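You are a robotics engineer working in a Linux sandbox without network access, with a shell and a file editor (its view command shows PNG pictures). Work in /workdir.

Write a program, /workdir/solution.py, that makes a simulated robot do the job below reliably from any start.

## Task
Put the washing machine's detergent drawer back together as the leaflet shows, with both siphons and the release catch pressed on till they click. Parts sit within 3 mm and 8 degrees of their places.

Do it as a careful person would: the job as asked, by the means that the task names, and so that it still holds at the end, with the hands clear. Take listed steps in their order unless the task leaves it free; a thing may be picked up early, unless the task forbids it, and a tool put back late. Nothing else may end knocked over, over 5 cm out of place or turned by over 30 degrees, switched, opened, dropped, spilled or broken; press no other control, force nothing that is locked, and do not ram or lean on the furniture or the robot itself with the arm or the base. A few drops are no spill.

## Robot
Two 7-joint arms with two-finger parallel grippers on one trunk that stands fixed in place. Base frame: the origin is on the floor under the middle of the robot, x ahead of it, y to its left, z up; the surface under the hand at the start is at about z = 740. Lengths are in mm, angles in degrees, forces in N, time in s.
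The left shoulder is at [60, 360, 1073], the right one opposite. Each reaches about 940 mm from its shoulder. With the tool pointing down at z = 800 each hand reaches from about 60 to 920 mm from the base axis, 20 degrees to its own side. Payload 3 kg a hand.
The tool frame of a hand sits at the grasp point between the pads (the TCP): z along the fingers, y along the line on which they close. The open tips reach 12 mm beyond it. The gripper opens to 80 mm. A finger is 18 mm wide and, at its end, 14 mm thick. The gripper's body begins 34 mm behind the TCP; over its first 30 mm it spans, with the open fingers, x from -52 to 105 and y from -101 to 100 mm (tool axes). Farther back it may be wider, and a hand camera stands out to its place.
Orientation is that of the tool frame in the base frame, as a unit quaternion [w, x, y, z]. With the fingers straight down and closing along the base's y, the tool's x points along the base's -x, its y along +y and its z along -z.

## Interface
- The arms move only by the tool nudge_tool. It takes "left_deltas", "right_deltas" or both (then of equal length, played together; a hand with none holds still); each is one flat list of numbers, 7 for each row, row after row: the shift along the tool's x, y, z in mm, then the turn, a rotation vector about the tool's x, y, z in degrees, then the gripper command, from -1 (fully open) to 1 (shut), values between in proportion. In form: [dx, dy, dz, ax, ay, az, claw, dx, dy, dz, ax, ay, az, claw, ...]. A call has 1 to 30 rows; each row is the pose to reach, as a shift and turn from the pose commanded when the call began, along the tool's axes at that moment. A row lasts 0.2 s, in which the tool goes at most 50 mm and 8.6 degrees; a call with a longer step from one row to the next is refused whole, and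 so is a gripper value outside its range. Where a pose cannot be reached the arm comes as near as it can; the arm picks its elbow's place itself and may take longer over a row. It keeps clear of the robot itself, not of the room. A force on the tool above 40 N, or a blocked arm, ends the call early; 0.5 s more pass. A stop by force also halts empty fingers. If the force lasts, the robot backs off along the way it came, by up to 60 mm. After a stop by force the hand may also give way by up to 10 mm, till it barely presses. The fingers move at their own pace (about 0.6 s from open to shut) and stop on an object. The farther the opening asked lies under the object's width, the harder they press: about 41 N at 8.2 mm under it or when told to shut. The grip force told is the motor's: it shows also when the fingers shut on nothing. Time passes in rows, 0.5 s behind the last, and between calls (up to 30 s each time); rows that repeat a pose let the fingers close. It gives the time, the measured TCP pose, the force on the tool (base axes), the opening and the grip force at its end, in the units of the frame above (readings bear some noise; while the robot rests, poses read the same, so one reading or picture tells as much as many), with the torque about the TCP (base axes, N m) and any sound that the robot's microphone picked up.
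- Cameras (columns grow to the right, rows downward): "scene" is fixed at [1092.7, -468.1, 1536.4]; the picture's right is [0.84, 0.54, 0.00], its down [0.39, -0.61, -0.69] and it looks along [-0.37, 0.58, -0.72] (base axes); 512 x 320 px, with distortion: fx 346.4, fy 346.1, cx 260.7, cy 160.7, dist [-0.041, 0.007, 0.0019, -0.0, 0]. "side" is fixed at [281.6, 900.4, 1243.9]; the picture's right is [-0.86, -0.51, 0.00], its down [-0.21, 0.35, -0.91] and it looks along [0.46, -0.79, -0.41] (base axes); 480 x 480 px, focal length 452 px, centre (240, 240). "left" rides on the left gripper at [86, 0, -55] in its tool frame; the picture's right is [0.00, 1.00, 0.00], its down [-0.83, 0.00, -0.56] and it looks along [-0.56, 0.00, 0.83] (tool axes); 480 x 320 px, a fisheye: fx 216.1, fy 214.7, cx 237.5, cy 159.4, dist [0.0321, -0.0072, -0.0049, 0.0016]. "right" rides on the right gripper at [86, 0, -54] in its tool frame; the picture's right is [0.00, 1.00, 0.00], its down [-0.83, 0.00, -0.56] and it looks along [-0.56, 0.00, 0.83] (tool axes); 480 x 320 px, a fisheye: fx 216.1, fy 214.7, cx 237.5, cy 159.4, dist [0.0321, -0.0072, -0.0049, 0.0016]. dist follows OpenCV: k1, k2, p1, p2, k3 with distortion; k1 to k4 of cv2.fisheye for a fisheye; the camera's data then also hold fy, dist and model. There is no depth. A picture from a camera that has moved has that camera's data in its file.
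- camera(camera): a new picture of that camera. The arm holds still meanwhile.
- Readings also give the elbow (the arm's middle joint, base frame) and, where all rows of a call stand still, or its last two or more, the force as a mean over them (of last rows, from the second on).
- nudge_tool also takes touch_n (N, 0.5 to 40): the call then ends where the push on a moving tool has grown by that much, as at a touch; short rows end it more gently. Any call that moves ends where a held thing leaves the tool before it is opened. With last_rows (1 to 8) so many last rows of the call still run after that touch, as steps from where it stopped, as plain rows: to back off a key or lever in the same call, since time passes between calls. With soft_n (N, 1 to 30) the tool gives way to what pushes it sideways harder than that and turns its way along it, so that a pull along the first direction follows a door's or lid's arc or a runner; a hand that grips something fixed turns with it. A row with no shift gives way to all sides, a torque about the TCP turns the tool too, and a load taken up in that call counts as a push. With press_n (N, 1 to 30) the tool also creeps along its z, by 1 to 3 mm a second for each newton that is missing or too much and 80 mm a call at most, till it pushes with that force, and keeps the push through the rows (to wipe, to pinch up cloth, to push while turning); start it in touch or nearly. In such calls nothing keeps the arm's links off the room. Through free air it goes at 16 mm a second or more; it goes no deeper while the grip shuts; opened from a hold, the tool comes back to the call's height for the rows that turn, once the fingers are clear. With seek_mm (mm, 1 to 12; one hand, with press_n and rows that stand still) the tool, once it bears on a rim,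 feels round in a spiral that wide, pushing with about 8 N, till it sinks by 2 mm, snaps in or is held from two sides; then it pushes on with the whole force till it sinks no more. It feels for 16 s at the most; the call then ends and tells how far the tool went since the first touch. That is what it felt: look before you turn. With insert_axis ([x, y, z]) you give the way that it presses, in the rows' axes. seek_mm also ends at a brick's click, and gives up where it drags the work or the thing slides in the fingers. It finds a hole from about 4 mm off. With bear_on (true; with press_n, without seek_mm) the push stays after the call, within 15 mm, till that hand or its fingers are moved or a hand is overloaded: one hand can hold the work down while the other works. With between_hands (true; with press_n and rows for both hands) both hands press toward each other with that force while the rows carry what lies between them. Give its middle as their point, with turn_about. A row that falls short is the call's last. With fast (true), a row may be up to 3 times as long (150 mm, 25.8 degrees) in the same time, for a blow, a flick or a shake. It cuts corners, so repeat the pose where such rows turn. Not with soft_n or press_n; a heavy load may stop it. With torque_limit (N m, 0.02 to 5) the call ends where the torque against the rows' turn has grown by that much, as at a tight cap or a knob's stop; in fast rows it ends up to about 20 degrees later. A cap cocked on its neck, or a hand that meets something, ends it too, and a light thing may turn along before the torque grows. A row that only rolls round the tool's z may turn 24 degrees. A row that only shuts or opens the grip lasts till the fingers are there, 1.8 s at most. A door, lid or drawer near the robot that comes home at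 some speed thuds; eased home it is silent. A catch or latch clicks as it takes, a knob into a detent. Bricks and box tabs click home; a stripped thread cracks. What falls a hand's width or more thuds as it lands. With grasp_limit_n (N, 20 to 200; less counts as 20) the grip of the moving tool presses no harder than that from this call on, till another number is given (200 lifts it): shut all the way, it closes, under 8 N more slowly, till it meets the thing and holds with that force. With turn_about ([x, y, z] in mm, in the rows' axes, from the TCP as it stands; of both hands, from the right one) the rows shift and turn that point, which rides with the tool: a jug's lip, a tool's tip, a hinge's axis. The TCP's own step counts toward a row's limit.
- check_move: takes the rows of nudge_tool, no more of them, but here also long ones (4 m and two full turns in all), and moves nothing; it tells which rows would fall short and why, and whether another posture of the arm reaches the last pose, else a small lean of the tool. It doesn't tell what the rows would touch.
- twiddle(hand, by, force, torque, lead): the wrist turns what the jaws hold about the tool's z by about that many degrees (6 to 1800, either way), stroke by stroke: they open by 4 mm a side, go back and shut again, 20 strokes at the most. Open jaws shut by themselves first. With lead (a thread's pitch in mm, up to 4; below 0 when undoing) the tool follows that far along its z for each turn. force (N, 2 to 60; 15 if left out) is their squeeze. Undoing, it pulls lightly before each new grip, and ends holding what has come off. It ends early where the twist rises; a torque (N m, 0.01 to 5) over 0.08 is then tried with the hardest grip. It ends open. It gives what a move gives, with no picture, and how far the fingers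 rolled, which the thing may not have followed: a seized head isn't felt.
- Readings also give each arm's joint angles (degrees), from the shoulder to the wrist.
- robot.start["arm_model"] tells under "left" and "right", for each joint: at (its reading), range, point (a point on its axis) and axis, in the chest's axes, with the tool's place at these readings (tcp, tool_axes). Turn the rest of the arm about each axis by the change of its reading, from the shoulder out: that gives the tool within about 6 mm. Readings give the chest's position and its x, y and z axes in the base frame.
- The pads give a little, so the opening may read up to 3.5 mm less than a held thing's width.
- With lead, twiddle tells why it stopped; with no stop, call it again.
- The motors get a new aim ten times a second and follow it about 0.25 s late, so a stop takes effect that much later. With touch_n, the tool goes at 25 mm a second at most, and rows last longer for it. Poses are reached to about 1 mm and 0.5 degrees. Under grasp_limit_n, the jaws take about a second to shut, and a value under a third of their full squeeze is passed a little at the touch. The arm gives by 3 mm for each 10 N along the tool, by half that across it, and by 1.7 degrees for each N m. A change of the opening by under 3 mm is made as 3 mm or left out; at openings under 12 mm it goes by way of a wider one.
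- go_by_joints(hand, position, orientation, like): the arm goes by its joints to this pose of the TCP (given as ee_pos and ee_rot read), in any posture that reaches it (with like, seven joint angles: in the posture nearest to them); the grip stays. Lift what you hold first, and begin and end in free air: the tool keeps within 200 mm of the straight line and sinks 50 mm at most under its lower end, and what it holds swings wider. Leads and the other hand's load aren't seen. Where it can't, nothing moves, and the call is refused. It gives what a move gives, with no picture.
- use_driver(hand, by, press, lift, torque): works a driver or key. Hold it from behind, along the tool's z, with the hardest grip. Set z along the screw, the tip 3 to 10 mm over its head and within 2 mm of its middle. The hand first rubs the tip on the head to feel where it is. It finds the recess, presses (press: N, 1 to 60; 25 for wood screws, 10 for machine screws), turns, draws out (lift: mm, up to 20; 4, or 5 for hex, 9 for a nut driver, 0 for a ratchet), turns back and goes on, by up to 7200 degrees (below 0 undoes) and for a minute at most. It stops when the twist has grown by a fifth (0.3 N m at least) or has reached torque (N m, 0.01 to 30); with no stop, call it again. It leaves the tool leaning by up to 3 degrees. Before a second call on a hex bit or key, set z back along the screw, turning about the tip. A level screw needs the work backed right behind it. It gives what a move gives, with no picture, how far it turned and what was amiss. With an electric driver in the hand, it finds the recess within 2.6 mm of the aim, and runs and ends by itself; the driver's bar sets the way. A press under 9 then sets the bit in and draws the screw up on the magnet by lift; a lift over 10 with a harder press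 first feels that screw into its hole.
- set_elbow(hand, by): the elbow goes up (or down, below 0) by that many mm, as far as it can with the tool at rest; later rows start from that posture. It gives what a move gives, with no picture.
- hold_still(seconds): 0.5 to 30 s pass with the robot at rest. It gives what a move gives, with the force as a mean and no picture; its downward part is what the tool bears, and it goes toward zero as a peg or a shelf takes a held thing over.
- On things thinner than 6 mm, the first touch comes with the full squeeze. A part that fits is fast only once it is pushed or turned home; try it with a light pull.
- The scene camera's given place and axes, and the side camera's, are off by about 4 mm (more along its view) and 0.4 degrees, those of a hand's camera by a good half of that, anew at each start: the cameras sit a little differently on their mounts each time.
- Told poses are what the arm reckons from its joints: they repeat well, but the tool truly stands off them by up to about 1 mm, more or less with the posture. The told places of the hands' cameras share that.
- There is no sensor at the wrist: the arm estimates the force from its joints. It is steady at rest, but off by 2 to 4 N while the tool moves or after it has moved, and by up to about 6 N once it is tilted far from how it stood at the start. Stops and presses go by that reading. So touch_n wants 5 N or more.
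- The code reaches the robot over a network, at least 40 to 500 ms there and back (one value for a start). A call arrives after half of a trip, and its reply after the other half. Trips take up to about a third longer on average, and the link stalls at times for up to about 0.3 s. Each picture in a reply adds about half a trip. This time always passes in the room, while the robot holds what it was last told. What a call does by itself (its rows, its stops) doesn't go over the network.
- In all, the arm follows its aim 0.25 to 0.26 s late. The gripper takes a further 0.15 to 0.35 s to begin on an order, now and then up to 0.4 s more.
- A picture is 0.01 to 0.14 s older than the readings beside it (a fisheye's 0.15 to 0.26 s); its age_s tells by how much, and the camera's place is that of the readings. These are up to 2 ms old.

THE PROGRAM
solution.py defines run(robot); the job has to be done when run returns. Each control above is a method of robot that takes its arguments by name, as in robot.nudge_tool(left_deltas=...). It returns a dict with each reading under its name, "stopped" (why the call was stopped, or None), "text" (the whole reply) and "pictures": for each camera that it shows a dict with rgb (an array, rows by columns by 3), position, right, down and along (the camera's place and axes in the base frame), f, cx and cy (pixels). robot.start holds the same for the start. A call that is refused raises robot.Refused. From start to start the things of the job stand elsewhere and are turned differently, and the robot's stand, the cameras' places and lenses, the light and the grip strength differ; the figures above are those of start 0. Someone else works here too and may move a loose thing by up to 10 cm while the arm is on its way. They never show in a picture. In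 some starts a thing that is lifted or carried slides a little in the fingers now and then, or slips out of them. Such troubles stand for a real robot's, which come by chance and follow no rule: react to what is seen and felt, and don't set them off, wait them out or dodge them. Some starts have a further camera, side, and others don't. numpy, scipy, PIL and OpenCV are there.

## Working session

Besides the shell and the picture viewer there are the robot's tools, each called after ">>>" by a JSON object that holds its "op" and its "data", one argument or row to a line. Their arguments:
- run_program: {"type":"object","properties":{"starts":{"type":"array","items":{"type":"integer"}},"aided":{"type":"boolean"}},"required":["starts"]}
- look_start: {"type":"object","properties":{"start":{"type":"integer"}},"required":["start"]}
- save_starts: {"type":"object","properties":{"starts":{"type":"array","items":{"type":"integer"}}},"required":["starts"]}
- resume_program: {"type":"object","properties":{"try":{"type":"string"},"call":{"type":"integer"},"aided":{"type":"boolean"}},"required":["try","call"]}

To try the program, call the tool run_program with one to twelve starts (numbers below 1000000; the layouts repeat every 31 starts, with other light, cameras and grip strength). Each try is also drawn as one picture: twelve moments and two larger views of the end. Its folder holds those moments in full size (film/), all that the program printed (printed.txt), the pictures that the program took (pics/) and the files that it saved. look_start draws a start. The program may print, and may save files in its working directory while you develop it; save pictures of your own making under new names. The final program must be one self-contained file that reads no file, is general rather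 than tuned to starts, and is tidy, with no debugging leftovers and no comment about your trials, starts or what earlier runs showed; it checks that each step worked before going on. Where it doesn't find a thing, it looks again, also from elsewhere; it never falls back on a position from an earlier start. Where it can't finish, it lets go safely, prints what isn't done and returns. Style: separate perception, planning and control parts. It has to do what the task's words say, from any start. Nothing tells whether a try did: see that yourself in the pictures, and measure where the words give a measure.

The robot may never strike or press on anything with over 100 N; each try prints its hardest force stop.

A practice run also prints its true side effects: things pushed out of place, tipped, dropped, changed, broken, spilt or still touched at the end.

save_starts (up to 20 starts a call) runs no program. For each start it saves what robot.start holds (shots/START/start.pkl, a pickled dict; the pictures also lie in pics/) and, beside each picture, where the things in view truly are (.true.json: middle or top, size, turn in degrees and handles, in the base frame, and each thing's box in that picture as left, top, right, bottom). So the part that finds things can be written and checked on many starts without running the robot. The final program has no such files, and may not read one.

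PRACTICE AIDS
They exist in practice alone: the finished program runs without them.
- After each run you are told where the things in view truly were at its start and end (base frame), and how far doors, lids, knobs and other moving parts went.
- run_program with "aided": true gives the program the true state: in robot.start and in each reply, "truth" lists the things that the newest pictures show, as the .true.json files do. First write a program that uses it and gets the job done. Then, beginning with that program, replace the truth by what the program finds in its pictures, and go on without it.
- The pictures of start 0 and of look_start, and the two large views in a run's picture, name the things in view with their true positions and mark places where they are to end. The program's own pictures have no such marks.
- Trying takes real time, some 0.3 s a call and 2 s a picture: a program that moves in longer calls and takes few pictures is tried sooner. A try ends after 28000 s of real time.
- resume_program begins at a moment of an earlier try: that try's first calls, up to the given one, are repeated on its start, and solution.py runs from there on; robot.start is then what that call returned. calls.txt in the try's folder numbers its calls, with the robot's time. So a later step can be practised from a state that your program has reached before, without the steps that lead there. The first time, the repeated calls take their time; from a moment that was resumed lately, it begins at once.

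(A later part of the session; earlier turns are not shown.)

```bash
cd /workdir && sed -n 1330,1780p solution.py
```

```text
def span(width, skew):
    """How far apart the fingers have to be around a pinch of that width if they stand askew to it."""
    return (width + 20 * np.hypot(skew[..., 0, 1], skew[..., 2, 1])) / skew[..., 1, 1]


def lowest(costs, count):
    """The indices of the lowest finite costs."""
    return np.argsort(costs)[:min(count, np.isfinite(costs).sum())]


def cheapest(bounds, extra, slack=0.3, batch=120):
    """The least of bounds + extra(indices) and its index; extra is asked only where the bounds leave hope."""
    order = lowest(bounds, 25 * batch)
    best = np.inf, None
    for start in range(0, len(order), batch):
        chunk = order[start:start + batch]
        if bounds[chunk[0]] + slack >= best[0]:
            break
        costs = bounds[chunk] + extra(chunk)
        best = min(best, (costs.min(), chunk[costs.argmin()]), key=lambda pair: pair[0])
    return best


def keeps_off(moving, fixed, margin, least=5.0):
    """Whether boxes on their way stay margin away from the fixed ones, or about as far as at the way's ends."""
    gaps = moving.gaps(fixed).min(1)
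    return gaps.min() >= np.clip(min(gaps[0], gaps[-1]) - 2, least, margin)


class Planner:
    """Chooses grasps, places, viewpoints and routes that the arms can reach without touching anything."""
    RELAY, HANDOVER, TOPPLE = 5.0, 20.0, 45.0
    MEETINGS = np.array([shift(560, 0, 950) @ turn(Z, yaw) @ turn(X, roll) @ turn(Y, -pitch) @ DOWN
                         for yaw, roll, pitch in itertools.product((-30, 0, 30), (-20, 0, 20), (0, 30, 60))])
    LEVELS = np.array([0, 5, 25, 50, 75, 100, 130, 160, 200, 250])
    # Where no grasp is easy, the hand may stand off one: its fingers turn the part as they close.
    # Each row is a cost and the arguments of skewing.
    SKEWS = sorted((2 * abs(offset) + 0.6 * abs(lean) + 0.4 * abs(slew), offset, lean, slew)
                   for offset in (0, -4, 4) for lean in (0, -12, 12, -22, 22)
                   for slew in (0, -12, 12, -24, 24, -36, 36) if lean * slew == 0)
    PARKING = {"left": shift(400, 430, 1040) @ DOWN, "right": shift(400, -430, 1040) @ DOWN}

    def __init__(self, rig, scene):
        self.rig, self.scene = rig, scene
        self.parked = {}
        for hand, pose in self.PARKING.items():
            arm = rig.arms[hand]
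            self.parked[hand] = as_blocks([(gripper(WIDEST), pose), (gripper(WIDEST), raised(pose, -140)),
                                           *arm.solids(arm.solve(pose[None])[0][0])])
        self.shunned, self.ignored = {hand: [] for hand in HANDS}, []

    def obstacles(self, *without):
        """The things on the table, and a wall a little beyond either of its sides."""
        walls = [(WALL, shift(0, edge + np.sign(edge) * (115 + WALL.size[1] / 2), 0))
                 for edge in (self.scene.low[1], self.scene.high[1])]
        return as_blocks([*self.scene.solids(*without, *self.ignored), *walls])

    def remoteness(self, hand, points):
        """The cost of working at points with an upright tool."""
        distance = np.linalg.norm(points[..., :2] - self.rig.arms[hand].shoulder[:2], axis=-1)
        return (np.maximum(distance - 660, 0) / 50) ** 2 + (np.maximum(420 - distance, 0) / 50) ** 2

    def strain(self, hand, tools, widths, obstacles, room=0.0):
        """The cost of each tool pose for crowding and for the arm's posture; infinite where it can't be taken."""
        arm, costs = self.rig.arms[hand], np.full(len(tools), np.inf)
        gaps = hand_blocks(tools, widths).gaps(obstacles) - HAND_GAPS - room
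        index = np.flatnonzero(gaps.min(1) > 0)
        if len(index):
            joints, reached = arm.solve(tools[index])
            links = as_blocks(arm.solids(joints))
            reached &= np.minimum(links.gaps(obstacles), links.lowest() - TABLE).min(1) > LINK_GAP
            whole = Blocks.join([links, gripper(WIDEST).blocks(tools[index])])
            reached &= whole.gaps(self.parked[opposite(hand)]).min(1) > 35
            crowding = 1.5 * np.exp(-gaps[index] / HAND_GAPS).max(1)
            costs[index] = np.where(reached, arm.discomfort(joints) + crowding, np.inf)
        for pose in self.shunned[hand]:
            near = np.linalg.norm(tools[:, :2, 3] - pose[:2, 3], axis=1) < 30
            costs += 6 * (near & (np.linalg.norm(tools[:, :3, :3] - pose[:3, :3], axis=(1, 2)) < 0.6))
        return costs

    def efforts(self, thing, hand, pose, skew=(0, 0, 0)):
        """The cost of each of a thing's grasps, from above, at pose, and the twin of that pose which gives it."""
        grasps, obstacles = thing.grasps, self.obstacles(thing)
        tools = (pose @ np.array(thing.twins)[:, None] @ grasps.tools).reshape(-1, 4, 4)
        skews = skewing(tools, *skew)
        tools, widths = tools @ skews, span(np.tile(grasps.widths, thing.fold), skews)
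        costs = np.where(widths <= WIDEST - 2 * PLAY, slant(tools, widths), np.inf)
        for height in (0, 10, 22):
            free = np.flatnonzero(np.isfinite(costs))
            gaps = hand_blocks(raised(tools[free], height), widths[free]).gaps(thing.shape.blocks(pose), 2)
            costs[free[gaps.min(1) < 0.5]] = np.inf
        free = np.isfinite(costs)
        costs[free] += self.strain(hand, tools[free], widths[free], obstacles)
        costs = costs.reshape(thing.fold, -1)
        return costs.min(0), costs.argmin(0)

    def shell_places(self):
        """Places for the shell at which each part's hand reaches the seat, and their costs; first where it is."""
        scene, shell, here = self.scene, self.scene.shell, upright(self.scene.shell.pose)
        steps = np.array(list(itertools.product(range(460, 761, 20), range(-200, 201, 20), range(-90, 91, 15))))
        steps = np.vstack([np.zeros(3), steps - (*here[:2, 3], 0)])

        def outline(share):
            poses = np.tile(here, (len(steps), 1, 1))
            poses[:, :3, :3] = Rotation.from_rotvec(share * steps[:, 2:] * Z, degrees=True).as_matrix() @ here[:3, :3]
            poses[:, :2, 3] += share * steps[:, :2]
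            return poses, DRAWER.blocks(poses).gaps(self.obstacles(shell, *scene.seated), 90)[:, 0]
        poses, gaps = outline(1)
        front = (poses[:, 0, :3] @ DRAWER.corners.T).min(1) + poses[:, 0, 3]
        costs = np.where((gaps > 20) & (front > scene.low[0] + 10), ((90 - gaps) / 35) ** 2, np.inf)
        costs[0] = ((90 - gaps[0]) / 35) ** 2 - 3
        costs += np.linalg.norm(steps / (150, 150, 90), axis=1)
        costs += 3 * (np.min([outline(share)[1] for share in (0.3, 0.55, 0.8)], 0) < np.minimum(15, gaps[0] - 1))
        for part in scene.parts:
            if part not in scene.seated:
                far = np.array([self.remoteness(hand, (poses @ part.seat)[:, :3, 3]) for hand in HANDS])
                own = np.argmin([self.remoteness(hand, part.middle) for hand in HANDS]) if part.pose is not None else 0
                costs += np.minimum(far[own], far.min(0) + self.RELAY) if part.stands else 2 * far[own]
        best = np.r_[0, 1 + np.argsort(costs[1:])[:60]]
        return poses[best], costs[best]

    def worth_moving_shell(self):
        return self.shell_places()[1].argmin() > 0

    def spots(self, part, hand, origin):
        """A few free places on the table at which the hand may put a part down, and their costs."""
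        scene, radius = self.scene, part.shape.radius
        spots = level_grid((600, 0, TABLE), (160, 440), 20).reshape(-1, 3)
        spots = spots[((spots[:, :2] > scene.low + radius + 40) & (spots[:, :2] < scene.high - radius - 40)).all(1)]
        gaps = DISC.blocks(np.array([shift(spot) for spot in spots])).gaps(self.obstacles(part), 200)[:, 0] - radius
        costs = np.where(gaps > 10, (np.maximum(120 - gaps, 0) / 55) ** 2, np.inf)
        for end in (origin, origin if scene.shell.pose is None else scene.shell.middle):
            costs += np.linalg.norm(spots - end, axis=1) / 400
        if part is not scene.due and scene.due.pose is not None:
            costs += (np.maximum(250 + radius - np.linalg.norm(spots - scene.due.middle, axis=1), 0) / 40) ** 2
        ranks, best = costs + self.remoteness(hand, spots), []
        for _ in range(4):
            best.append(ranks.argmin())
            ranks[np.linalg.norm(spots - spots[best[-1]], axis=1) < 110] = np.inf
        return spots[best], costs[best]

    def relays(self, part, hand, origin):
        """Poses on the table at which the hand may put a part down, and the cost of getting it home from each."""
        grasps, obstacles = part.grasps, self.obstacles(part)
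        rests = part.rests[0 if part.stands else 1:]
        resting = np.array([slant(raised(rest, TABLE) @ grasps.tools, grasps.widths) for rest in rests])
        seated = {h: 2 * self.efforts(part, h, self.scene.shell.pose @ part.seat)[0] for h in HANDS}
        left = (resting + np.min(list(seated.values()), 0) + grasps.costs).min(1) + self.RELAY
        for _ in range(3):
            relayed = (resting + left[:, None]).min(0) + self.RELAY
            left = np.minimum(left, (resting + relayed + grasps.costs).min(1) + self.RELAY)
        spots, merits = self.spots(part, hand, origin)
        places = np.array([shift(spot) @ turn(Z, angle) for spot in spots for angle in range(0, 360, 30)])
        poses, costs = [], []
        for rest, slants in zip(rests, resting):
            onward = np.full(len(places), np.inf)
            for h in HANDS:
                totals = slants + grasps.costs + np.minimum(seated[h], relayed)
                best = np.argsort(totals)[:6]
                strains = self.strain(h, (places[:, None] @ rest @ grasps.tools[best]).reshape(-1, 4, 4),
                                      np.tile(grasps.widths[best], len(places)), obstacles)
                onward = np.minimum(onward, (strains.reshape(len(places), -1) + totals[best]).min(1))
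            poses.append(places @ rest)
            costs.append(onward + np.repeat(merits, 12) + self.RELAY)
        return np.concatenate(poses), np.concatenate(costs)

    def _handover(self, part, hand, tools, widths, costs):
        """The cheapest way to pass a part in the air to the other hand, in a hold that gets it home."""
        other, grasps, obstacles = opposite(hand), part.grasps, self.obstacles(part)
        seated = 2 * self.efforts(part, other, self.scene.shell.pose @ part.seat)[0] + grasps.costs
        best = lowest(seated, 240 // part.fold)
        takes = (np.array(part.twins)[:, None] @ grasps.tools[best]).reshape(-1, 4, 4)
        best, mine = np.tile(best, part.fold), lowest(costs, 120)

        def passage(tool, width):
            return Blocks.join([hand_blocks(tool @ shift(0, 0, -back), width) for back in (0, 15, 35)])
        taking = passage(takes, grasps.widths[best])
        gaps = [taking.gaps(passage(tools[[k]], widths[k])[0], 12).min(1) for k in mine]
        gaps = np.reshape(gaps, (len(mine), len(takes)))
        bounds = np.where(gaps > 2.5, costs[mine, None] + seated[best] + (12 - gaps) / 3, np.inf)
        bounds[:, taking.gaps(part.shape.blocks(np.eye(4)), 2).min(1) < 0.5] = np.inf
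        pairs = np.unravel_index(lowest(bounds.ravel(), 120), bounds.shape)
        way = Way()
        for k, j, bound in zip(mine[pairs[0]], pairs[1], bounds[pairs] + self.HANDOVER):
            if bound + 1 > way.cost:
                break
            left, right = (tools[k], takes[j])[::1 if hand == "left" else -1]
            across = unit(right[:3, 2] - left[:3, 2])
            side = unit(np.cross(across, left[:3, 2] + right[:3, 2] + 0.01 * left[:3, 0]))
            meeting = frame(np.c_[side, across, np.cross(side, across)], (left + right)[:3, 3] / 2)
            poses = self.MEETINGS @ inverse(meeting)
            totals = bound + self.strain(hand, poses @ tools[k], widths[k], obstacles, room=30)
            totals += self.strain(other, poses @ takes[j], grasps.widths[best[j]], obstacles, room=30)
            if totals.min() < way.cost:
                taker = Hold(other, part, inverse(takes[j]), grasps.widths[best[j]])
                way = Way(totals.min(), k, poses[totals.argmin()], taker=taker)
        return way

    def _topple(self, part, hand, tools, widths, costs, origin):
        """The cheapest way to set a part on the table just as it is held, and let it come to rest as it will."""
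        spots, merits = self.spots(part, hand, origin)
        angles, obstacles, way = range(0, 360, 30), self.obstacles(part), Way()
        for k in lowest(costs, 12):
            held = DOWN @ inverse(tools[k])
            height = max(-apply(held, part.shape.corners)[:, 2].min(), 15)
            placed = np.array([shift(spot + height * Z) @ turn(Z, angle) @ DOWN for spot in spots for angle in angles])
            totals = self.strain(hand, placed, widths[k], obstacles) + np.repeat(merits, len(angles))
            totals += costs[k] + self.TOPPLE
            if totals.min() < way.cost:
                way = Way(totals.min(), k, placed[totals.argmin()] @ inverse(tools[k]))
        return way

    def _onward(self, thing, hand, tools, widths, costs, origin, aside=False):
        """The cheapest way on for a thing that the hand holds with one of some grasps."""
        obstacles = self.obstacles(*self.scene.load(thing))

        def best_of(poses, remaining, weight=1, home=False):
            placed = (poses[:, None] @ tools).reshape(-1, 4, 4)
            each = np.tile(widths, len(poses))
            bounds = (remaining[:, None] + costs).ravel() + weight * slant(placed, each)
            cost, index = cheapest(bounds, lambda some: weight * self.strain(hand, placed[some], each[some], obstacles))
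            return Way() if index is None else Way(cost, index % len(tools), poses[index // len(tools)], home)
        if thing is self.scene.shell:
            poses, remaining = self.shell_places()
            return best_of(poses[1:], remaining[1:])
        if self.scene.shell.pose is None:
            return self._topple(thing, hand, tools, widths, costs, origin)
        due = thing is self.scene.due and not aside
        seats = self.scene.shell.pose @ thing.seat @ np.array(thing.twins)
        ways = [best_of(seats, np.zeros(thing.fold), 2, True) if due else Way()]

        def dearer_than(extra):
            return min(way.cost for way in ways) > costs.min() + extra + 2
        if dearer_than(self.RELAY):
            ways.append(best_of(*self.relays(thing, hand, origin)))
        if due and dearer_than(self.HANDOVER):
            ways.append(self._handover(thing, hand, tools, widths, costs))
        if dearer_than(self.TOPPLE):
            ways.append(self._topple(thing, hand, tools, widths, costs, origin))
        return min(ways, key=lambda way: way.cost)

    def choose_grasp(self, thing):
        """The hold with which a thing gets to its place most easily, the twin of its pose that the hold refers to,
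        and the hand's skew. None if it can't be taken."""
        grasps, options, easiest, best = thing.grasps, {hand: [] for hand in HANDS}, np.inf, (np.inf, None)
        for (penalty, *skew), hand in itertools.product(self.SKEWS, HANDS):
            if penalty == 0 or penalty + 2 < easiest:
                costs, twins = self.efforts(thing, hand, thing.pose, skew)
                options[hand].append((costs + penalty, twins))
                easiest = min(easiest, costs.min() + penalty)
        for hand in sorted(HANDS, key=lambda hand: self.remoteness(hand, thing.middle)):
            costs, twins = map(np.array, zip(*options[hand]))
            which, costs = costs.argmin(0), costs.min(0) + grasps.costs
            free = np.flatnonzero(costs < best[0])
            if len(free):
                way = self._onward(thing, hand, grasps.tools[free], grasps.widths[free], costs[free], thing.middle)
                if way.cost < best[0]:
                    k = free[way.index]
                    pose = thing.pose @ thing.twins[twins[which[k], k]]
                    skew = skewing(pose @ grasps.tools[[k]], *self.SKEWS[which[k]][1:])[0]
                    best = way.cost, (Hold(hand, thing, inverse(grasps.tools[k]), grasps.widths[k]), pose, skew)
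        return best[1]

    def blocker(self, thing):
        """A neighbour that can be taken, and without which the thing could be. None if there is none."""
        scene = self.scene
        distances = {other: np.linalg.norm(other.middle - thing.middle) for other in (*scene.parts, scene.shell)
                     if other not in (thing, *scene.seated) and other.pose is not None}
        for other in sorted(distances, key=lambda other: (other is scene.shell, distances[other])):
            if distances[other] < other.shape.radius + 180 and not scene.rests_on(thing, other):
                self.ignored = scene.load(other)
                freed, self.ignored = self.choose_grasp(thing), []
                if freed and self.choose_grasp(other):
                    return other
        return None

    def opening(self, hold, tool, skew):
        """The widest opening of up to 14 mm a side with which the fingers get around the thing."""
        widths = np.minimum(span(hold.width, skew) + np.array([17, 10, 5, 0]), WIDEST - 2 * PLAY)
        gaps = hand_blocks(np.array([tool] * len(widths)), widths).gaps(self.obstacles())[:, :FINGER_BOXES]
        return widths[((gaps > 3).all(1) | (widths == widths[-1])).argmax()] + 2 * PLAY

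    def choose_way(self, hold, aside=False):
        """Where a held thing goes next; aside keeps to the table."""
        origin = self.rig.tool(hold.hand)[:3, 3]
        tools, widths = inverse(hold.grasp)[None], np.array([hold.width])
        way = self._onward(hold.thing, hold.hand, tools, widths, np.zeros(1), origin, aside)
        if way.pose is None:
            raise Setback(f"there is no place for the {hold.thing.name}")
        return way

    def retreat(self, hand, length):
        """The pose to which the empty hand backs off with most room: upward, along its fingers, or in between."""
        tool, obstacles = self.rig.tool(hand), self.obstacles()
        ways = unit([Z, Z - tool[:3, 2], -tool[:3, 2], -tool[:3, 2] - 0.25 * Z])
        paths = np.array([[shift(share * length * way) @ tool for share in (0.1, 0.2, 0.4, 0.7, 1)] for way in ways])
        shape = gripper(self.rig.asked[hand])
        rooms = [shape.blocks(path).gaps(obstacles, 2.5).min(1).clip(max=2.5).sum() for path in paths]
        return paths[np.argmax(rooms - 0.2 * np.arange(len(ways))), -1]

    def viewpoints(self, hand, points, distances, elevations, rolls, solids):
        """Tool poses from which the hand's camera looks at the points, its eyes there, and a cost for each."""
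        target, tools, eyes, costs = points.mean(0), [], [], []
        other = self.rig.limbs(opposite(hand))
        solids = [*solids, *other]
        for distance, elevation, roll, azimuth in itertools.product(distances, elevations, rolls, range(0, 360, 15)):
            bearing = turn(Z, azimuth) @ turn(X, -90 - elevation) @ turn(Z, 180 + roll)
            camera = shift(target) @ bearing @ shift(0, 0, -distance)
            tools.append(camera @ inverse(self.rig.cameras[hand].told))
            eyes.append(camera[:3, 3])
            costs.append(distance / 100 + 6 * (1 - unhidden(points, eyes[-1], solids, 0).mean()))
        tools = np.array(tools)
        costs = np.array(costs) + 0.5 * slant(tools, WIDEST - 2 * PLAY)
        free = np.isfinite(costs)
        obstacles = Blocks.join([self.obstacles(), as_blocks(other)])
        costs[free] += 0.5 * self.strain(hand, tools[free], WIDEST - 2 * PLAY, obstacles, room=25)
        return tools, np.array(eyes), costs

    def _straight(self, hand, start, end, bow):
        """Tool poses and postures along a line that bows toward the shoulder, with the wrist kept from winding up."""
        arm = self.rig.arms[hand]
        first, last = self.rig.joints(hand), arm.solve(end[None])[0][0]
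        by_joints = np.array([start, *arm.forward(np.linspace(first, last, 24)), end])
        winding = np.unwrap(heading(by_joints[:, :3, 1].T), period=360)
        spin, way = winding[-1] - winding[0], end[:3, 3] - start[:3, 3]
        lean = Rotation.from_matrix((turn(Z, -spin) @ end @ inverse(start))[:3, :3]).as_rotvec(degrees=True)
        shares = np.linspace(0, 1, 2 + int(max(np.linalg.norm(way) / 15, (abs(spin) + np.linalg.norm(lean)) / 5)))
        path = np.array([turn(Z, share * spin) @ turn(lean, share) @ start for share in shares])
        path[:, :3, 3] = start[:3, 3] + shares[:, None] * way
        path[:, :2, 3] += bow * np.sin(np.pi * shares)[:, None] * unit(arm.shoulder[:2] - path[:, :2, 3].mean(0))
        joints, reached = arm.solve(path, first + shares[:, None] * (last - first), margin=2, relaxed=False)
        return path, joints, reached.all()

    def _swing(self, hand, start, end, goal):
        """Tool poses and postures on the way by the joints from start to end, whence the goal is reached at ease."""
        arm = self.rig.arms[hand]
        seeds = [self.rig.joints(hand), arm.solve(goal[None])[0][0]]
        ends, reached = arm.solve(np.array([start, end]), seeds, margin=2, relaxed=False)
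        if apart(start, self.rig.tool(hand))[0] < 1:
            ends[0], reached[0] = seeds[0], True
        joints = np.linspace(*ends, 2 + int(np.ptp(ends, axis=0).max() / 3))
        return arm.forward(joints), joints, reached.all()

    def routes(self, hand, goal, opening, hold=None):
        """Clear ways to the goal that lead up, across and down, the best first.

        Each is given as the tool poses on the way across and, if the arm goes by its joints, the last posture."""
        arm, start, heavy = self.rig.arms[hand], self.rig.tool(hand), hold and hold.thing is self.scene.shell
        things = self.obstacles(*(self.scene.load(hold.thing) if hold else []))
        other = as_blocks(self.rig.limbs(opposite(hand)))
        hand_shape = gripper(max(self.rig.opening(hand), opening))

        def load(path):
            return as_blocks([(hand_shape, path), *([(hold.thing.shape, path @ hold.grasp)] if hold else [])])
        distance, angle = apart(start, goal)
        near = distance < 150 and angle < 50 and arm.discomfort(self.rig.joints(hand)[None]) < 12
        bows = (0, 100, -100) if heavy else (0, None, 100) if near else (None, 0, 100, -100, 200)
        for bow, level in itertools.product(bows, min(start[2, 3], goal[2, 3]) + self.LEVELS):
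            first, last = (raised(pose, max(0, level - pose[2, 3])) for pose in (start, goal))
            if bow is None:
                path, joints, reached = self._swing(hand, first, last, goal)
            else:
                path, joints, reached = self._straight(hand, first, last, bow)
            moving, links = load(path), as_blocks(arm.solids(joints))
            if not reached or moving.lowest().min() < TABLE + (4 if heavy else 45 if bow is None else 20):
                continue
            if moving.gaps(things).min() < 40 if bow is None else not keeps_off(moving, things, 20):
                continue
            whole = np.concatenate([np.linspace(start, first, 8), path, np.linspace(last, goal, 8)])
            if (keeps_off(load(whole), other, 25, 0) and keeps_off(links, things, LINK_GAP)
                    and keeps_off(links, other, 10, -10)):
                yield [first, *path[1:-1], last], joints[-1] if bow is None else None


# ======================================================================================
# Control
# ======================================================================================

class Rig:
    """The arms, the grippers and the hand cameras."""

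    def __init__(self, robot):
        self.robot, self.reading = robot, robot.start
        chest = frame(np.transpose(robot.start["chest axes"]), robot.start["chest position"])
        self.arms = {hand: Arm(robot.start["arm_model"][hand], chest) for hand in HANDS}
        self.cameras = {hand: Camera(inverse(self.tool(hand)) @ told_pose(robot.start["pictures"][hand]))
                        for hand in HANDS}
        self.aims = {hand: self.tool(hand) for hand in HANDS}
        self.asked = {hand: WIDEST for hand in HANDS}
        self.clicked = False

    def tool(self, hand):
        w, x, y, z = self.reading[f"{hand}_ee_rot"]
        return frame(Rotation.from_quat([x, y, z, w]).as_matrix(), self.reading[f"{hand}_ee_pos"])

    def joints(self, hand):
        return np.array(self.reading[f"{hand}_joint angles"])

    def opening(self, hand):
        return self.reading[f"{hand}_opening"]

    def force(self, hand):
        return np.array(self.reading[f"{hand}_contact_force"])

    def limbs(self, hand):
        """The hand and the links of one arm, as solids."""
        return [(gripper(self.opening(hand)), self.tool(hand)), *self.arms[hand].solids(self.joints(hand))]

    def _listen(self, reply):
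        self.clicked |= any(sound in str(reply.get("heard")) for sound in ("snap", "click"))
        return reply

    def _note(self, reply):
        self.reading = self._listen(reply)
        return reply["stopped"]

    def play(self, hand, poses, **options):
        """Aims at the poses one after the other, one a row. Returns why it was stopped, if it was."""
        poses, claw = list(poses), 1 - 2 * self.asked[hand] / WIDEST
        while poses:
            back = inverse(self.aims[hand])
            rows = (untwist(back @ pose) for pose in poses[:30])
            rows = list(itertools.takewhile(lambda row: np.linalg.norm(row[3:]) < 160, rows))
            deltas = [float(value) for row in rows for value in (*row, claw)]
            stop = self._note(self.robot.nudge_tool(**{f"{hand}_deltas": deltas}, **options))
            self.aims[hand], poses = self.tool(hand) if stop else poses[len(rows) - 1], poses[len(rows):]
            if stop:
                return stop
        return None

    def follow(self, hand, legs, speed, **options):
        """Moves through free air at speed (mm/s), coming to rest at the end of each leg of poses."""
        astray = np.any(np.greater(apart(self.aims[hand], self.tool(hand)), (2.5, 1.2)))
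        self.aims[hand] = between(self.aims[hand], self.tool(hand), 1 if astray else 0.4)
        rows = [self.aims[hand]]
        for leg in legs:
            path = [rows[-1], *leg]
            steps = np.array([untwist(inverse(a) @ b) for a, b in zip(path, path[1:])])
            lengths = np.maximum(np.linalg.norm(steps[:, :3], axis=1) / (0.2 * speed),
                                 np.linalg.norm(steps[:, 3:], axis=1) / min(7.5, 0.08 * speed))
            marks = np.r_[0, np.cumsum(lengths + 1e-6)]
            pace = np.r_[0.3, 0.7, np.ones(max(int(marks[-1]) - 1, 0)), 0.7, 0.3] if marks[-1] > 0.5 else np.ones(1)
            places = np.interp(np.cumsum(pace) / pace.sum() * marks[-1], marks, np.arange(len(path)))
            index = np.minimum(places.astype(int), len(steps) - 1)
            rows += [path[i] @ twist(steps[i] * (place - i)) for i, place in zip(index, places)]
        return self.play(hand, rows[1:], **options)

    def lift(self, hand, height, speed, **options):
        """Raises the aim by height, or lowers it; this also works while the tool bears on something."""
        count = int(np.ceil(abs(height) / (0.2 * speed) + 1e-6))
        return self.play(hand, [raised(self.aims[hand], height * k / count) for k in range(1, count + 1)], **options)
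```

```bash
cd /workdir && sed -n 1780,2050p solution.py
```

```text
        return self.play(hand, [raised(self.aims[hand], height * k / count) for k in range(1, count + 1)], **options)

    def settle(self, hand, goal, tip, tolerance=0.25):
        """Corrects the aim till the point tip, in the tool's frame, is where the pose goal has it."""
        for _ in range(6):
            error = untwist(inverse(self.tool(hand) @ shift(tip)) @ goal @ shift(tip))
            if np.linalg.norm((goal[:3, :3] @ error[:3])[:2]) < tolerance and np.linalg.norm(error[3:]) < 2 * tolerance:
                break
            self.play(hand, [self.aims[hand] @ shift(tip) @ twist(0.7 * np.clip(error, -4, 4)) @ shift(-tip)] * 2)

    def seek(self, hand, width):
        """Feels around under a light downward push till the held thing sinks. Returns how far it sank."""
        before = self.tool(hand)
        self.play(hand, [self.aims[hand]] * 3, press_n=8, seek_mm=width, insert_axis=(-Z @ before[:3, :3]).tolist())
        self.aims[hand] = self.tool(hand)
        return before[2, 3] - self.tool(hand)[2, 3]

    def swing(self, hand, goal, joints):
        """Goes to the goal by the joints, ending in that posture. Returns why it was stopped or refused, if it was."""
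        x, y, z, w = Rotation.from_matrix(goal[:3, :3]).as_quat().tolist()
        try:
            stop = self._note(self.robot.go_by_joints(hand=hand, position=goal[:3, 3].tolist(),
                                                      orientation=[w, x, y, z], like=joints.tolist()))
        except self.robot.Refused:
            return "refused"
        self.aims[hand] = self.tool(hand) if stop else goal
        return stop

    def grip(self, hand, opening):
        self.asked[hand] = float(np.clip(opening, 0, WIDEST))
        self.play(hand, [self.aims[hand]] * 3)

    def look(self, hand):
        picture = self._listen(self.robot.camera(camera=hand))["pictures"][hand]
        return View(picture, self.cameras[hand], self.limbs(hand)[:1] + self.limbs(opposite(hand)))


class Job:
    """Finds the things, brings the shell within reach of both hands and fits the parts one after the other."""
    HOVER = 45.0
    ATTEMPTS = 14
    SURVEY = ((700, 380, 65), (730, 230, 0), (690, 80, -65), (480, 100, 0))

    def __init__(self, robot):
        self.rig, self.scene = Rig(robot), Scene()
        self.planner = Planner(self.rig, self.scene)
        self.hold, self.last_seen, self.trouble, self.reviewed = None, {}, None, False

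    # Moving

    def move(self, hand, legs, speed, **options):
        """Follows legs of poses through what should be free air."""
        self.heed(hand, self.rig.follow(hand, legs, speed, **options))

    def heed(self, hand, stop):
        self.check_hold()
        if stop and "out of reach" not in stop:
            self.planner.shunned[hand].append(self.rig.tool(hand))
            raise Setback(f"the {hand} hand was stopped: {stop}")

    def holds(self, hand):
        return self.hold is not None and self.hold.hand == hand

    def reach(self, hand, goal, opening=WIDEST):
        """Takes the first clear route to the goal that the robot accepts; empty fingers go to the opening on the way.

        Returns whether there was such a route."""
        rig, hold = self.rig, self.hold if self.holds(hand) else None
        opening, speed = (opening, 220) if hold is None else (0, 80 if hold.thing is self.scene.shell else 160)
        if max(apart(rig.tool(hand), goal)) < 2 and opening == rig.asked[hand]:
            return True
        for path, joints in self.planner.routes(hand, goal, opening, hold):
            if max(apart(rig.tool(hand), path[0])) > 2:
                self.move(hand, [path[:1]], speed)
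            if opening != rig.asked[hand]:
                rig.grip(hand, opening)
            if joints is None:
                self.move(hand, [path[1:], [goal]], speed)
                return True
            stop = rig.swing(hand, path[-1], joints)
            if stop != "refused":
                self.heed(hand, stop)
                self.move(hand, [[goal]], speed)
                return True
        return False

    def travel(self, hand, goal, opening=WIDEST):
        """Goes to the goal; if there is no way, it tries again with the other hand out of the way."""
        if self.reach(hand, goal, opening):
            return
        if not self.holds(opposite(hand)):
            self.reach(opposite(hand), Planner.PARKING[opposite(hand)])
        if not self.holds(hand) and self.rig.tool(hand)[2, 3] < TABLE + 200:
            self.move(hand, [[self.planner.retreat(hand, self.HOVER)]], 80)
        if not self.reach(hand, goal, opening):
            self.planner.shunned[hand].append(goal)
            raise Setback(f"there is no clear way for the {hand} hand")

    def park(self, hand):
        self.travel(hand, Planner.PARKING[hand])

    def check_hold(self):
        """Notes where the held thing is now, or that the fingers have lost it."""
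        if self.hold:
            hold = self.hold
            self.scene.put(hold.thing, self.rig.tool(hold.hand) @ hold.grasp)
            if self.rig.opening(hold.hand) < hold.width / 2:
                self.hold = None
                self.lose(hold.thing)
                raise Setback(f"the {hold.thing.name} slipped out of the fingers")

    def release(self):
        hold, self.hold = self.hold, None
        self.rig.grip(hold.hand, hold.width + 2 * PLAY - 2)
        self.move(hold.hand, [[self.planner.retreat(hold.hand, self.HOVER)]], 80)

    # Looking

    def both_views(self, hand):
        return [self.rig.look(hand), self.rig.look(opposite(hand))]

    def survey(self):
        """Pictures of the whole table from the hands that are free."""
        views, free = [], [hand for hand in HANDS if not self.holds(hand)]
        for hand in reversed(free):
            self.park(hand)
        for hand in free:
            side = 1 if hand == "left" else -1
            views.append(self.rig.look(hand))
            for x, y, yaw in self.SURVEY:
                if self.reach(hand, shift(x, side * y, 1010) @ turn(Z, -side * yaw) @ DOWN):
                    views.append(self.rig.look(hand))
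            self.park(hand)
        return views

    def peek(self, hand, points, distances, elevations, solids, dislike):
        """Takes the hand's camera to the best viewpoint for the points; dislike adds a cost for each eye."""
        remote = (distances[0] + 50, distances[-1] + 50, distances[-1] + 150), (30, 45, 60, 75), (0, -35, 35)
        for options in ((distances, elevations, (0,)), remote):
            tools, eyes, costs = self.planner.viewpoints(hand, points, *options, solids)
            if any(self.reach(hand, tools[k]) for k in lowest(costs + dislike(eyes), 8)):
                return
        raise Setback(f"the {hand} camera finds no viewpoint")

    def look_around(self, place, radius, distances, elevations, count):
        """Pictures of a place from different sides."""
        hand, views = self.free_hand(place), []
        def sameness(eyes):
            return sum(7 * (unit(eyes - place) @ unit(view.eye - place)).clip(0) ** 6 for view in views)
        for _ in range(count):
            self.peek(hand, place + radius * circle(6), distances, elevations, self.scene.solids(), sameness)
            views.append(self.rig.look(hand))
        return views

    def free_hand(self, place):
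        if self.hold:
            return opposite(self.hold.hand)
        hand = min(HANDS, key=lambda hand: np.linalg.norm(place - self.rig.arms[hand].shoulder))
        self.park(opposite(hand))
        return hand

    def lose(self, thing):
        self.last_seen[thing] = thing.middle
        self.scene.put(thing, None)

    def find(self, thing):
        """Looks for a lost thing: from two sides where it was last, then all over the table, then in the shell."""
        last = self.last_seen.pop(thing, None)
        if last is not None:
            place = np.r_[last[:2], TABLE + 20]
            if self.recognise(thing, self.look_around(place, 60, (280, 340), (56, 70), 2), place):
                return
        if not (self.recognise(thing, self.survey()) or self.rummage(thing)):
            raise Setback(f"the {thing.name} is not to be seen")

    def rummage(self, part):
        """Looks in the shell for the sieve, whose tint does not stand out there. Returns whether it was found."""
        scene = self.scene
        if part.name != "sieve" or scene.shell.pose is None:
            return False
        views = self.look_around(scene.shell.middle, 100, (270, 330), (62, 72), 5)
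        places = scene.traces(views)
        for place in places:
            views += self.look_around(place, 20, (180, 220, 270), (50, 62, 74), 5)
        return scene.make_out(part, views, places)

    def recognise(self, thing, views, centre=None):
        """Finds a thing in the views, or by a closer look at what they show. Returns whether it was found."""
        scene = self.scene
        for other in scene.things:
            loose = other not in (*scene.seated, self.hold and self.hold.thing) and other.pose is not None
            if loose and scene.doubts(other, views) and not scene.locate(other, views, other.middle):
                self.lose(other)
        if thing not in scene.parts and scene.locate(thing, views, centre):
            return True
        distances = thing.shape.radius + np.array([145, 185, 235])
        places = scene.sightings(thing, views, centre)
        places += [apply(pose, thing.shape.middle) for pose in scene.hints(thing)]
        examine = scene.scrutinise if thing in scene.parts else scene.locate
        return any(examine(thing, self.look_around(place, 12, distances, (42, 56, 70), 3), place)
                   for place in places[:3 if centre is not None else None])

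    def confirm(self, thing, view):
        """Makes sure that a thing lies as believed, give or take a little."""
        before = thing.pose
        if not self.scene.track(thing, view):
            self.lose(thing)
            raise Setback(f"the {thing.name} is not where it was")
        if not alike(thing, before, 8, 12):
            raise Setback(f"the {thing.name} lies otherwise than it seemed")

    def inspect(self, part):
        """Looks closely at a part till it is clear which way round it lies."""
        hand, eyes_before = self.free_hand(part.middle), []
        while part.facing < 0.7 and len(eyes_before) < 3:
            axis, points = part.pose[:3, 2], part.middle + part.shape.radius * circle(4) / 2
            self.peek(hand, points, (170, 210, 270), (30, 42, 56, 70), self.scene.solids(part),
                      lambda eyes: -5 * np.abs(unit(eyes - part.middle) @ axis)
                      + sum(4 * np.exp(-np.linalg.norm(eyes - eye, axis=1) / 100) for eye in eyes_before))
            view = self.rig.look(hand)
            eyes_before.append(view.eye)
            if not self.scene.track(part, view):
                self.lose(part)
                raise Setback(f"the {part.name} is not where it was")

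    # Handling

    def pick(self, thing):
        rig = self.rig
        choice = self.planner.choose_grasp(thing)
        if choice is None:
            blocker = self.planner.blocker(thing)
            if blocker is None:
                self.lose(thing)
                raise Setback(f"no hand can take the {thing.name}")
            return self.pick(blocker)
        hold, thing.pose, skew = choice
        hand, tool, rig.clicked = hold.hand, inverse(hold.grasp) @ skew, False
        self.park(opposite(hand))
        self.travel(hand, raised(thing.pose @ tool, self.HOVER), self.planner.opening(hold, thing.pose @ tool, skew))
        for last_time in (False, True):
            self.confirm(thing, rig.look(hand))
            self.move(hand, [[raised(thing.pose @ tool, self.HOVER - 10)]], 60)
            if rig.follow(hand, [[thing.pose @ tool]], 25, touch_n=12):
                self.miss(hand, thing)
            before = thing.pose
            if last_time or (self.scene.track(thing, rig.look(hand)) and alike(thing, before, 4, 8)):
                break
            self.move(hand, [[raised(rig.aims[hand], self.HOVER)]], 60)
            if not alike(thing, before, 30, 30):
                raise Setback(f"the {thing.name} lies otherwise than it seemed")
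        rig.settle(hand, thing.pose @ tool, np.zeros(3), 0.7)
        if not self.take(hold, skew):
            self.miss(hand, thing)

    def miss(self, hand, thing):
        """Gives up a grasp that has failed, so that the thing is looked at anew and taken in another way."""
        self.planner.shunned[hand].append(self.rig.tool(hand))
        self.lose(thing)
        self.rig.lift(hand, 20, 40)
        raise Setback(f"the fingers missed the {thing.name}")

    def take(self, hold, skew=np.eye(4)):
        """Shuts the fingers on a thing. Returns whether they hold it; if not, they open again.

        A thing that skewed fingers have not turned is held well enough to be put aside."""
        rig, before = self.rig, self.rig.asked[hold.hand]
        rig.grip(hold.hand, 0)
        opening = rig.opening(hold.hand)
        if hold.width + 1.5 < opening < span(hold.width, skew) + 1:
            skew, hold.width, hold.chances = np.eye(4), opening + 1, 0
```

```bash
cd /workdir && sed -n 2050,2400p solution.py
```

```text
            skew, hold.width, hold.chances = np.eye(4), opening + 1, 0
        elif not max(hold.width - 3.8, hold.width / 2) < opening < hold.width + 2.5:
            rig.grip(hold.hand, before)
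            return False
        between_pads = inverse(hold.grasp)[:3, 3]
        hold.grasp = frame(skew[:3, :3]) @ inverse(rig.tool(hold.hand)) @ hold.thing.pose
        hold.grasp[1, 3] -= apply(hold.grasp, between_pads)[1]
        self.hold = hold
        return True

    def hand_over(self, pose, taker):
        rig, giver, part = self.rig, self.hold, taker.thing
        tool, back = inverse(taker.grasp), shift(0, 0, -70)
        giver.chances -= 1
        self.park(taker.hand)
        self.travel(giver.hand, pose @ inverse(giver.grasp))
        self.travel(taker.hand, part.pose @ tool @ back, taker.width + 2 * PLAY)
        try:
            self.scene.gauge(giver, rig.tool(giver.hand), self.both_views(giver.hand))
            if not alike(part, pose, 15, 15):
                raise Setback(f"the {part.name} has slid in the fingers")
            self.move(taker.hand, [[part.pose @ tool @ back], [part.pose @ tool @ shift(0, 0, -25)]], 60)
            self.move(taker.hand, [[part.pose @ tool]], 25, touch_n=12)
            rig.settle(taker.hand, part.pose @ tool, np.zeros(3), 0.7)
            if self.take(taker):
                rig.grip(giver.hand, giver.width + 2 * PLAY - 2)
        finally:
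            idle = giver.hand if self.hold is taker else taker.hand
            rig.follow(idle, [[rig.aims[idle] @ back], [rig.aims[idle] @ back @ back]], 60)
        self.check_hold()

    def put_down(self, pose):
        rig, hold = self.rig, self.hold
        hand, thing, height = hold.hand, hold.thing, 5 if hold.thing is self.scene.shell else 18
        self.travel(hand, raised(pose, height) @ inverse(hold.grasp))
        self.scene.gauge(hold, rig.tool(hand), [rig.look(hand)])
        stop = rig.follow(hand, [[raised(pose, 4) @ inverse(hold.grasp)]], 25, touch_n=15) or rig.lift(hand, -6, 10)
        for _ in range(6):
            if stop or self.lag(hand) > 2.5:
                break
            stop = rig.lift(hand, -2.5, 12)
        self.relax(hand)
        self.check_hold()
        self.scene.put(thing, pose)
        self.release()
        self.confirm(thing, rig.look(hand))

    def lag(self, hand):
        """How far the tool is held up above its aim."""
        return self.rig.tool(hand)[2, 3] - self.rig.aims[hand][2, 3]

    def relax(self, hand):
        if self.lag(hand) > 1:
            self.rig.lift(hand, self.lag(hand) - 0.5, 20)

    def line_up(self, seat, height):
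        """Measures the held part and the shell from both hands, then sets the part at a height over its seat."""
        rig, hold, scene = self.rig, self.hold, self.scene
        if not scene.gauge(hold, rig.tool(hold.hand), self.both_views(hold.hand), with_shell=True):
            self.move(hold.hand, [[raised(rig.tool(hold.hand), 80)]], 80)
            self.lose(scene.shell)
            raise Setback(f"the shell and the {hold.thing.name} don't show clearly")
        goal = scene.shell.pose @ shift(0, 0, height) @ seat @ inverse(hold.grasp)
        if apart(rig.tool(hold.hand), goal)[1] > 20:
            raise Setback(f"the {hold.thing.name} is not in the fingers as it seemed")
        self.move(hold.hand, [[raised(goal, max(0, rig.tool(hold.hand)[2, 3] - goal[2, 3]))], [goal]], 20)
        return goal

    def enter(self, seat):
        """Gets the held part's lower end into its guides."""
        rig, hold = self.rig, self.hold
        self.line_up(seat, hold.thing.entry + 6)
        for width in (2, 3, 3):
            goal = self.line_up(seat, hold.thing.entry + 2.5)
            rig.settle(hold.hand, goal, hold.grasp[:3, 3])
            free = self.lag(hold.hand)
            rig.lift(hold.hand, -8, 7)
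            self.check_hold()
            if self.lag(hold.hand) - free < 2:
                return
            self.relax(hold.hand)
            sunk = rig.seek(hold.hand, width)
            self.check_hold()
            if sunk > 3:
                return
            rig.lift(hold.hand, 7, 20)
        raise Setback(f"the {hold.thing.name} does not enter its guides")

    def push_home(self, seat):
        """Slides the entered part down, and presses till it stops or clicks. Returns whether it went all the way."""
        rig, hold = self.rig, self.hold
        hand, idle = hold.hand, rig.force(hold.hand)[2]

        def height():
            return (inverse(self.scene.shell.pose @ seat) @ rig.tool(hand) @ hold.grasp)[2, 3]

        def most_lag():
            return 15 if hold.thing.clicks else 3 if height() < 1.5 else 9
        stop = rig.lift(hand, -height() - 1, 18)
        while not (stop or rig.clicked) and self.lag(hand) < most_lag():
            stop = rig.lift(hand, -2.5, 12) or rig.force(hand)[2] - min(idle, 0) > 31
        self.relax(hand)
        self.check_hold()
        return height() < 2.5

    def approach(self, pose):
        """Takes the held part over its seat, and the other hand's camera to its side."""
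        rig, hold, scene = self.rig, self.hold, self.scene
        part, hand = hold.thing, hold.hand
        self.park(opposite(hand))
        self.travel(hand, raised(pose, part.entry + 18) @ inverse(hold.grasp))
        points = apply(part.pose, part.shape.edges[:: len(part.shape.edges) // 40, :3])
        own = unit((rig.tool(hand) @ rig.cameras[hand].told)[:3, 3] - part.middle)
        self.peek(opposite(hand), points - 15 * Z, (190, 230, 280, 340), (28, 40, 52), scene.solids(part),
                  lambda eyes: 5 * (unit((eyes - part.middle)[:, :2]) @ unit(own[:2])) ** 2)

    def insert(self, pose):
        """Fits the held part; one that was nearly home may click as early as it is gripped, or as it is let go."""
        rig, hold = self.rig, self.hold
        part, hand, seat = hold.thing, hold.hand, inverse(self.scene.shell.pose) @ pose
        hold.chances -= 1
        if not (rig.clicked and alike(part, pose, 5, 15)):
            rig.clicked = False
            self.approach(pose)
            try:
                self.enter(seat)
            except Setback:
                if self.hold:
                    rig.lift(hand, 20, 20)
                raise
        down = self.push_home(seat)
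        self.release()
        views = self.both_views(hand)
        self.verify(part, seat, views, rig.clicked if part.clicks else down)
        self.park(opposite(hand))

    def verify(self, part, seat, views, felt=True):
        """Notes whether a released part is fitted: by its click, or else by the views and, in doubt, closer ones."""
        scene = self.scene
        seen = scene.sits(part, seat, views, 2.8 if felt else 2)
        if felt and not (seen or part.clicks):
            seen = scene.sits(part, seat, self.look_around(part.middle, 25, (200, 260), (42, 56, 70), 2), 2.8)
        if felt if part.clicks else seen:
            scene.seated[part] = seat
            scene.put(scene.shell, scene.shell.pose)
        else:
            scene.seated.pop(part, None)
            if seen is None:
                self.lose(part)

    # The job

    def advance(self, thing):
        """Takes the next step with a thing: finds it, picks it up, or takes it to its next place."""
        for _ in self.scene.things:
            lost = [other for other in (self.scene.shell, *self.last_seen, thing) if other.pose is None]
            if not lost:
                break
            self.find(lost[0])
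        if not self.hold:
            if thing.reversal is not None and thing.facing < 0.7:
                self.inspect(thing)
            self.pick(thing)
        way = self.planner.choose_way(self.hold, aside=self.hold.chances < 1)
        if way.taker:
            self.hand_over(way.pose, way.taker)
        elif way.home:
            self.insert(way.pose)
        else:
            self.put_down(way.pose)

    def assemble(self):
        """Fits the missing parts in their order. Returns whether all are fitted."""
        scene = self.scene
        return all(self.persist(lambda: self.advance(part), lambda: part in scene.seated) for part in scene.parts)

    def review(self):
        """Looks the finished drawer over, since a part that doesn't click may have come out of its seat."""
        views = self.look_around(self.scene.shell.middle, 100, (270, 330), (50, 62), 3)
        for part, seat in list(self.scene.seated.items()):
            if not part.clicks:
                self.verify(part, seat, views)
        self.reviewed = True

    def shell_is_placed(self):
        return self.scene.shell.pose is not None and not self.hold and not self.planner.worth_moving_shell()

    def withdraw(self):
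        """Sets down what is still held and takes both hands away."""
        if self.hold:
            self.put_down(self.planner.choose_way(self.hold, aside=True).pose)
        for hand in HANDS:
            self.park(hand)

    def clear(self):
        return not self.hold and all(apart(self.rig.tool(hand), Planner.PARKING[hand])[0] < 10 for hand in HANDS)

    def persist(self, step, done, attempts=ATTEMPTS):
        """Repeats a step till it has done its work, or keeps failing in the same way. Returns whether it is done."""
        repeats = 0
        for _ in range(attempts):
            if done() or repeats > 3:
                break
            try:
                step()
                repeats = 0
            except Exception as trouble:
                repeats, self.trouble = repeats + 1 if str(trouble) == self.trouble else 0, str(trouble)
        return done()

    def run(self):
        scene = self.scene
        if self.persist(lambda: scene.chart(self.survey()), lambda: scene.leaflet.pose is not None, 3):
            self.last_seen = {thing: None for thing in scene.things if thing.pose is None}
            self.persist(lambda: self.advance(scene.shell), self.shell_is_placed, 8)
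            if self.assemble():
                self.persist(self.review, lambda: self.reviewed, 2)
                self.assemble()
        missing = ", ".join(part.name for part in scene.parts if part not in scene.seated)
        print(f"Not fitted: {missing}. The last setback: {self.trouble}." if missing else "The drawer is put together.")
        if not self.persist(self.withdraw, self.clear, 4):
            print(f"The hands could not be taken away: {self.trouble}.")


def run(robot):
    Job(robot).run()
```

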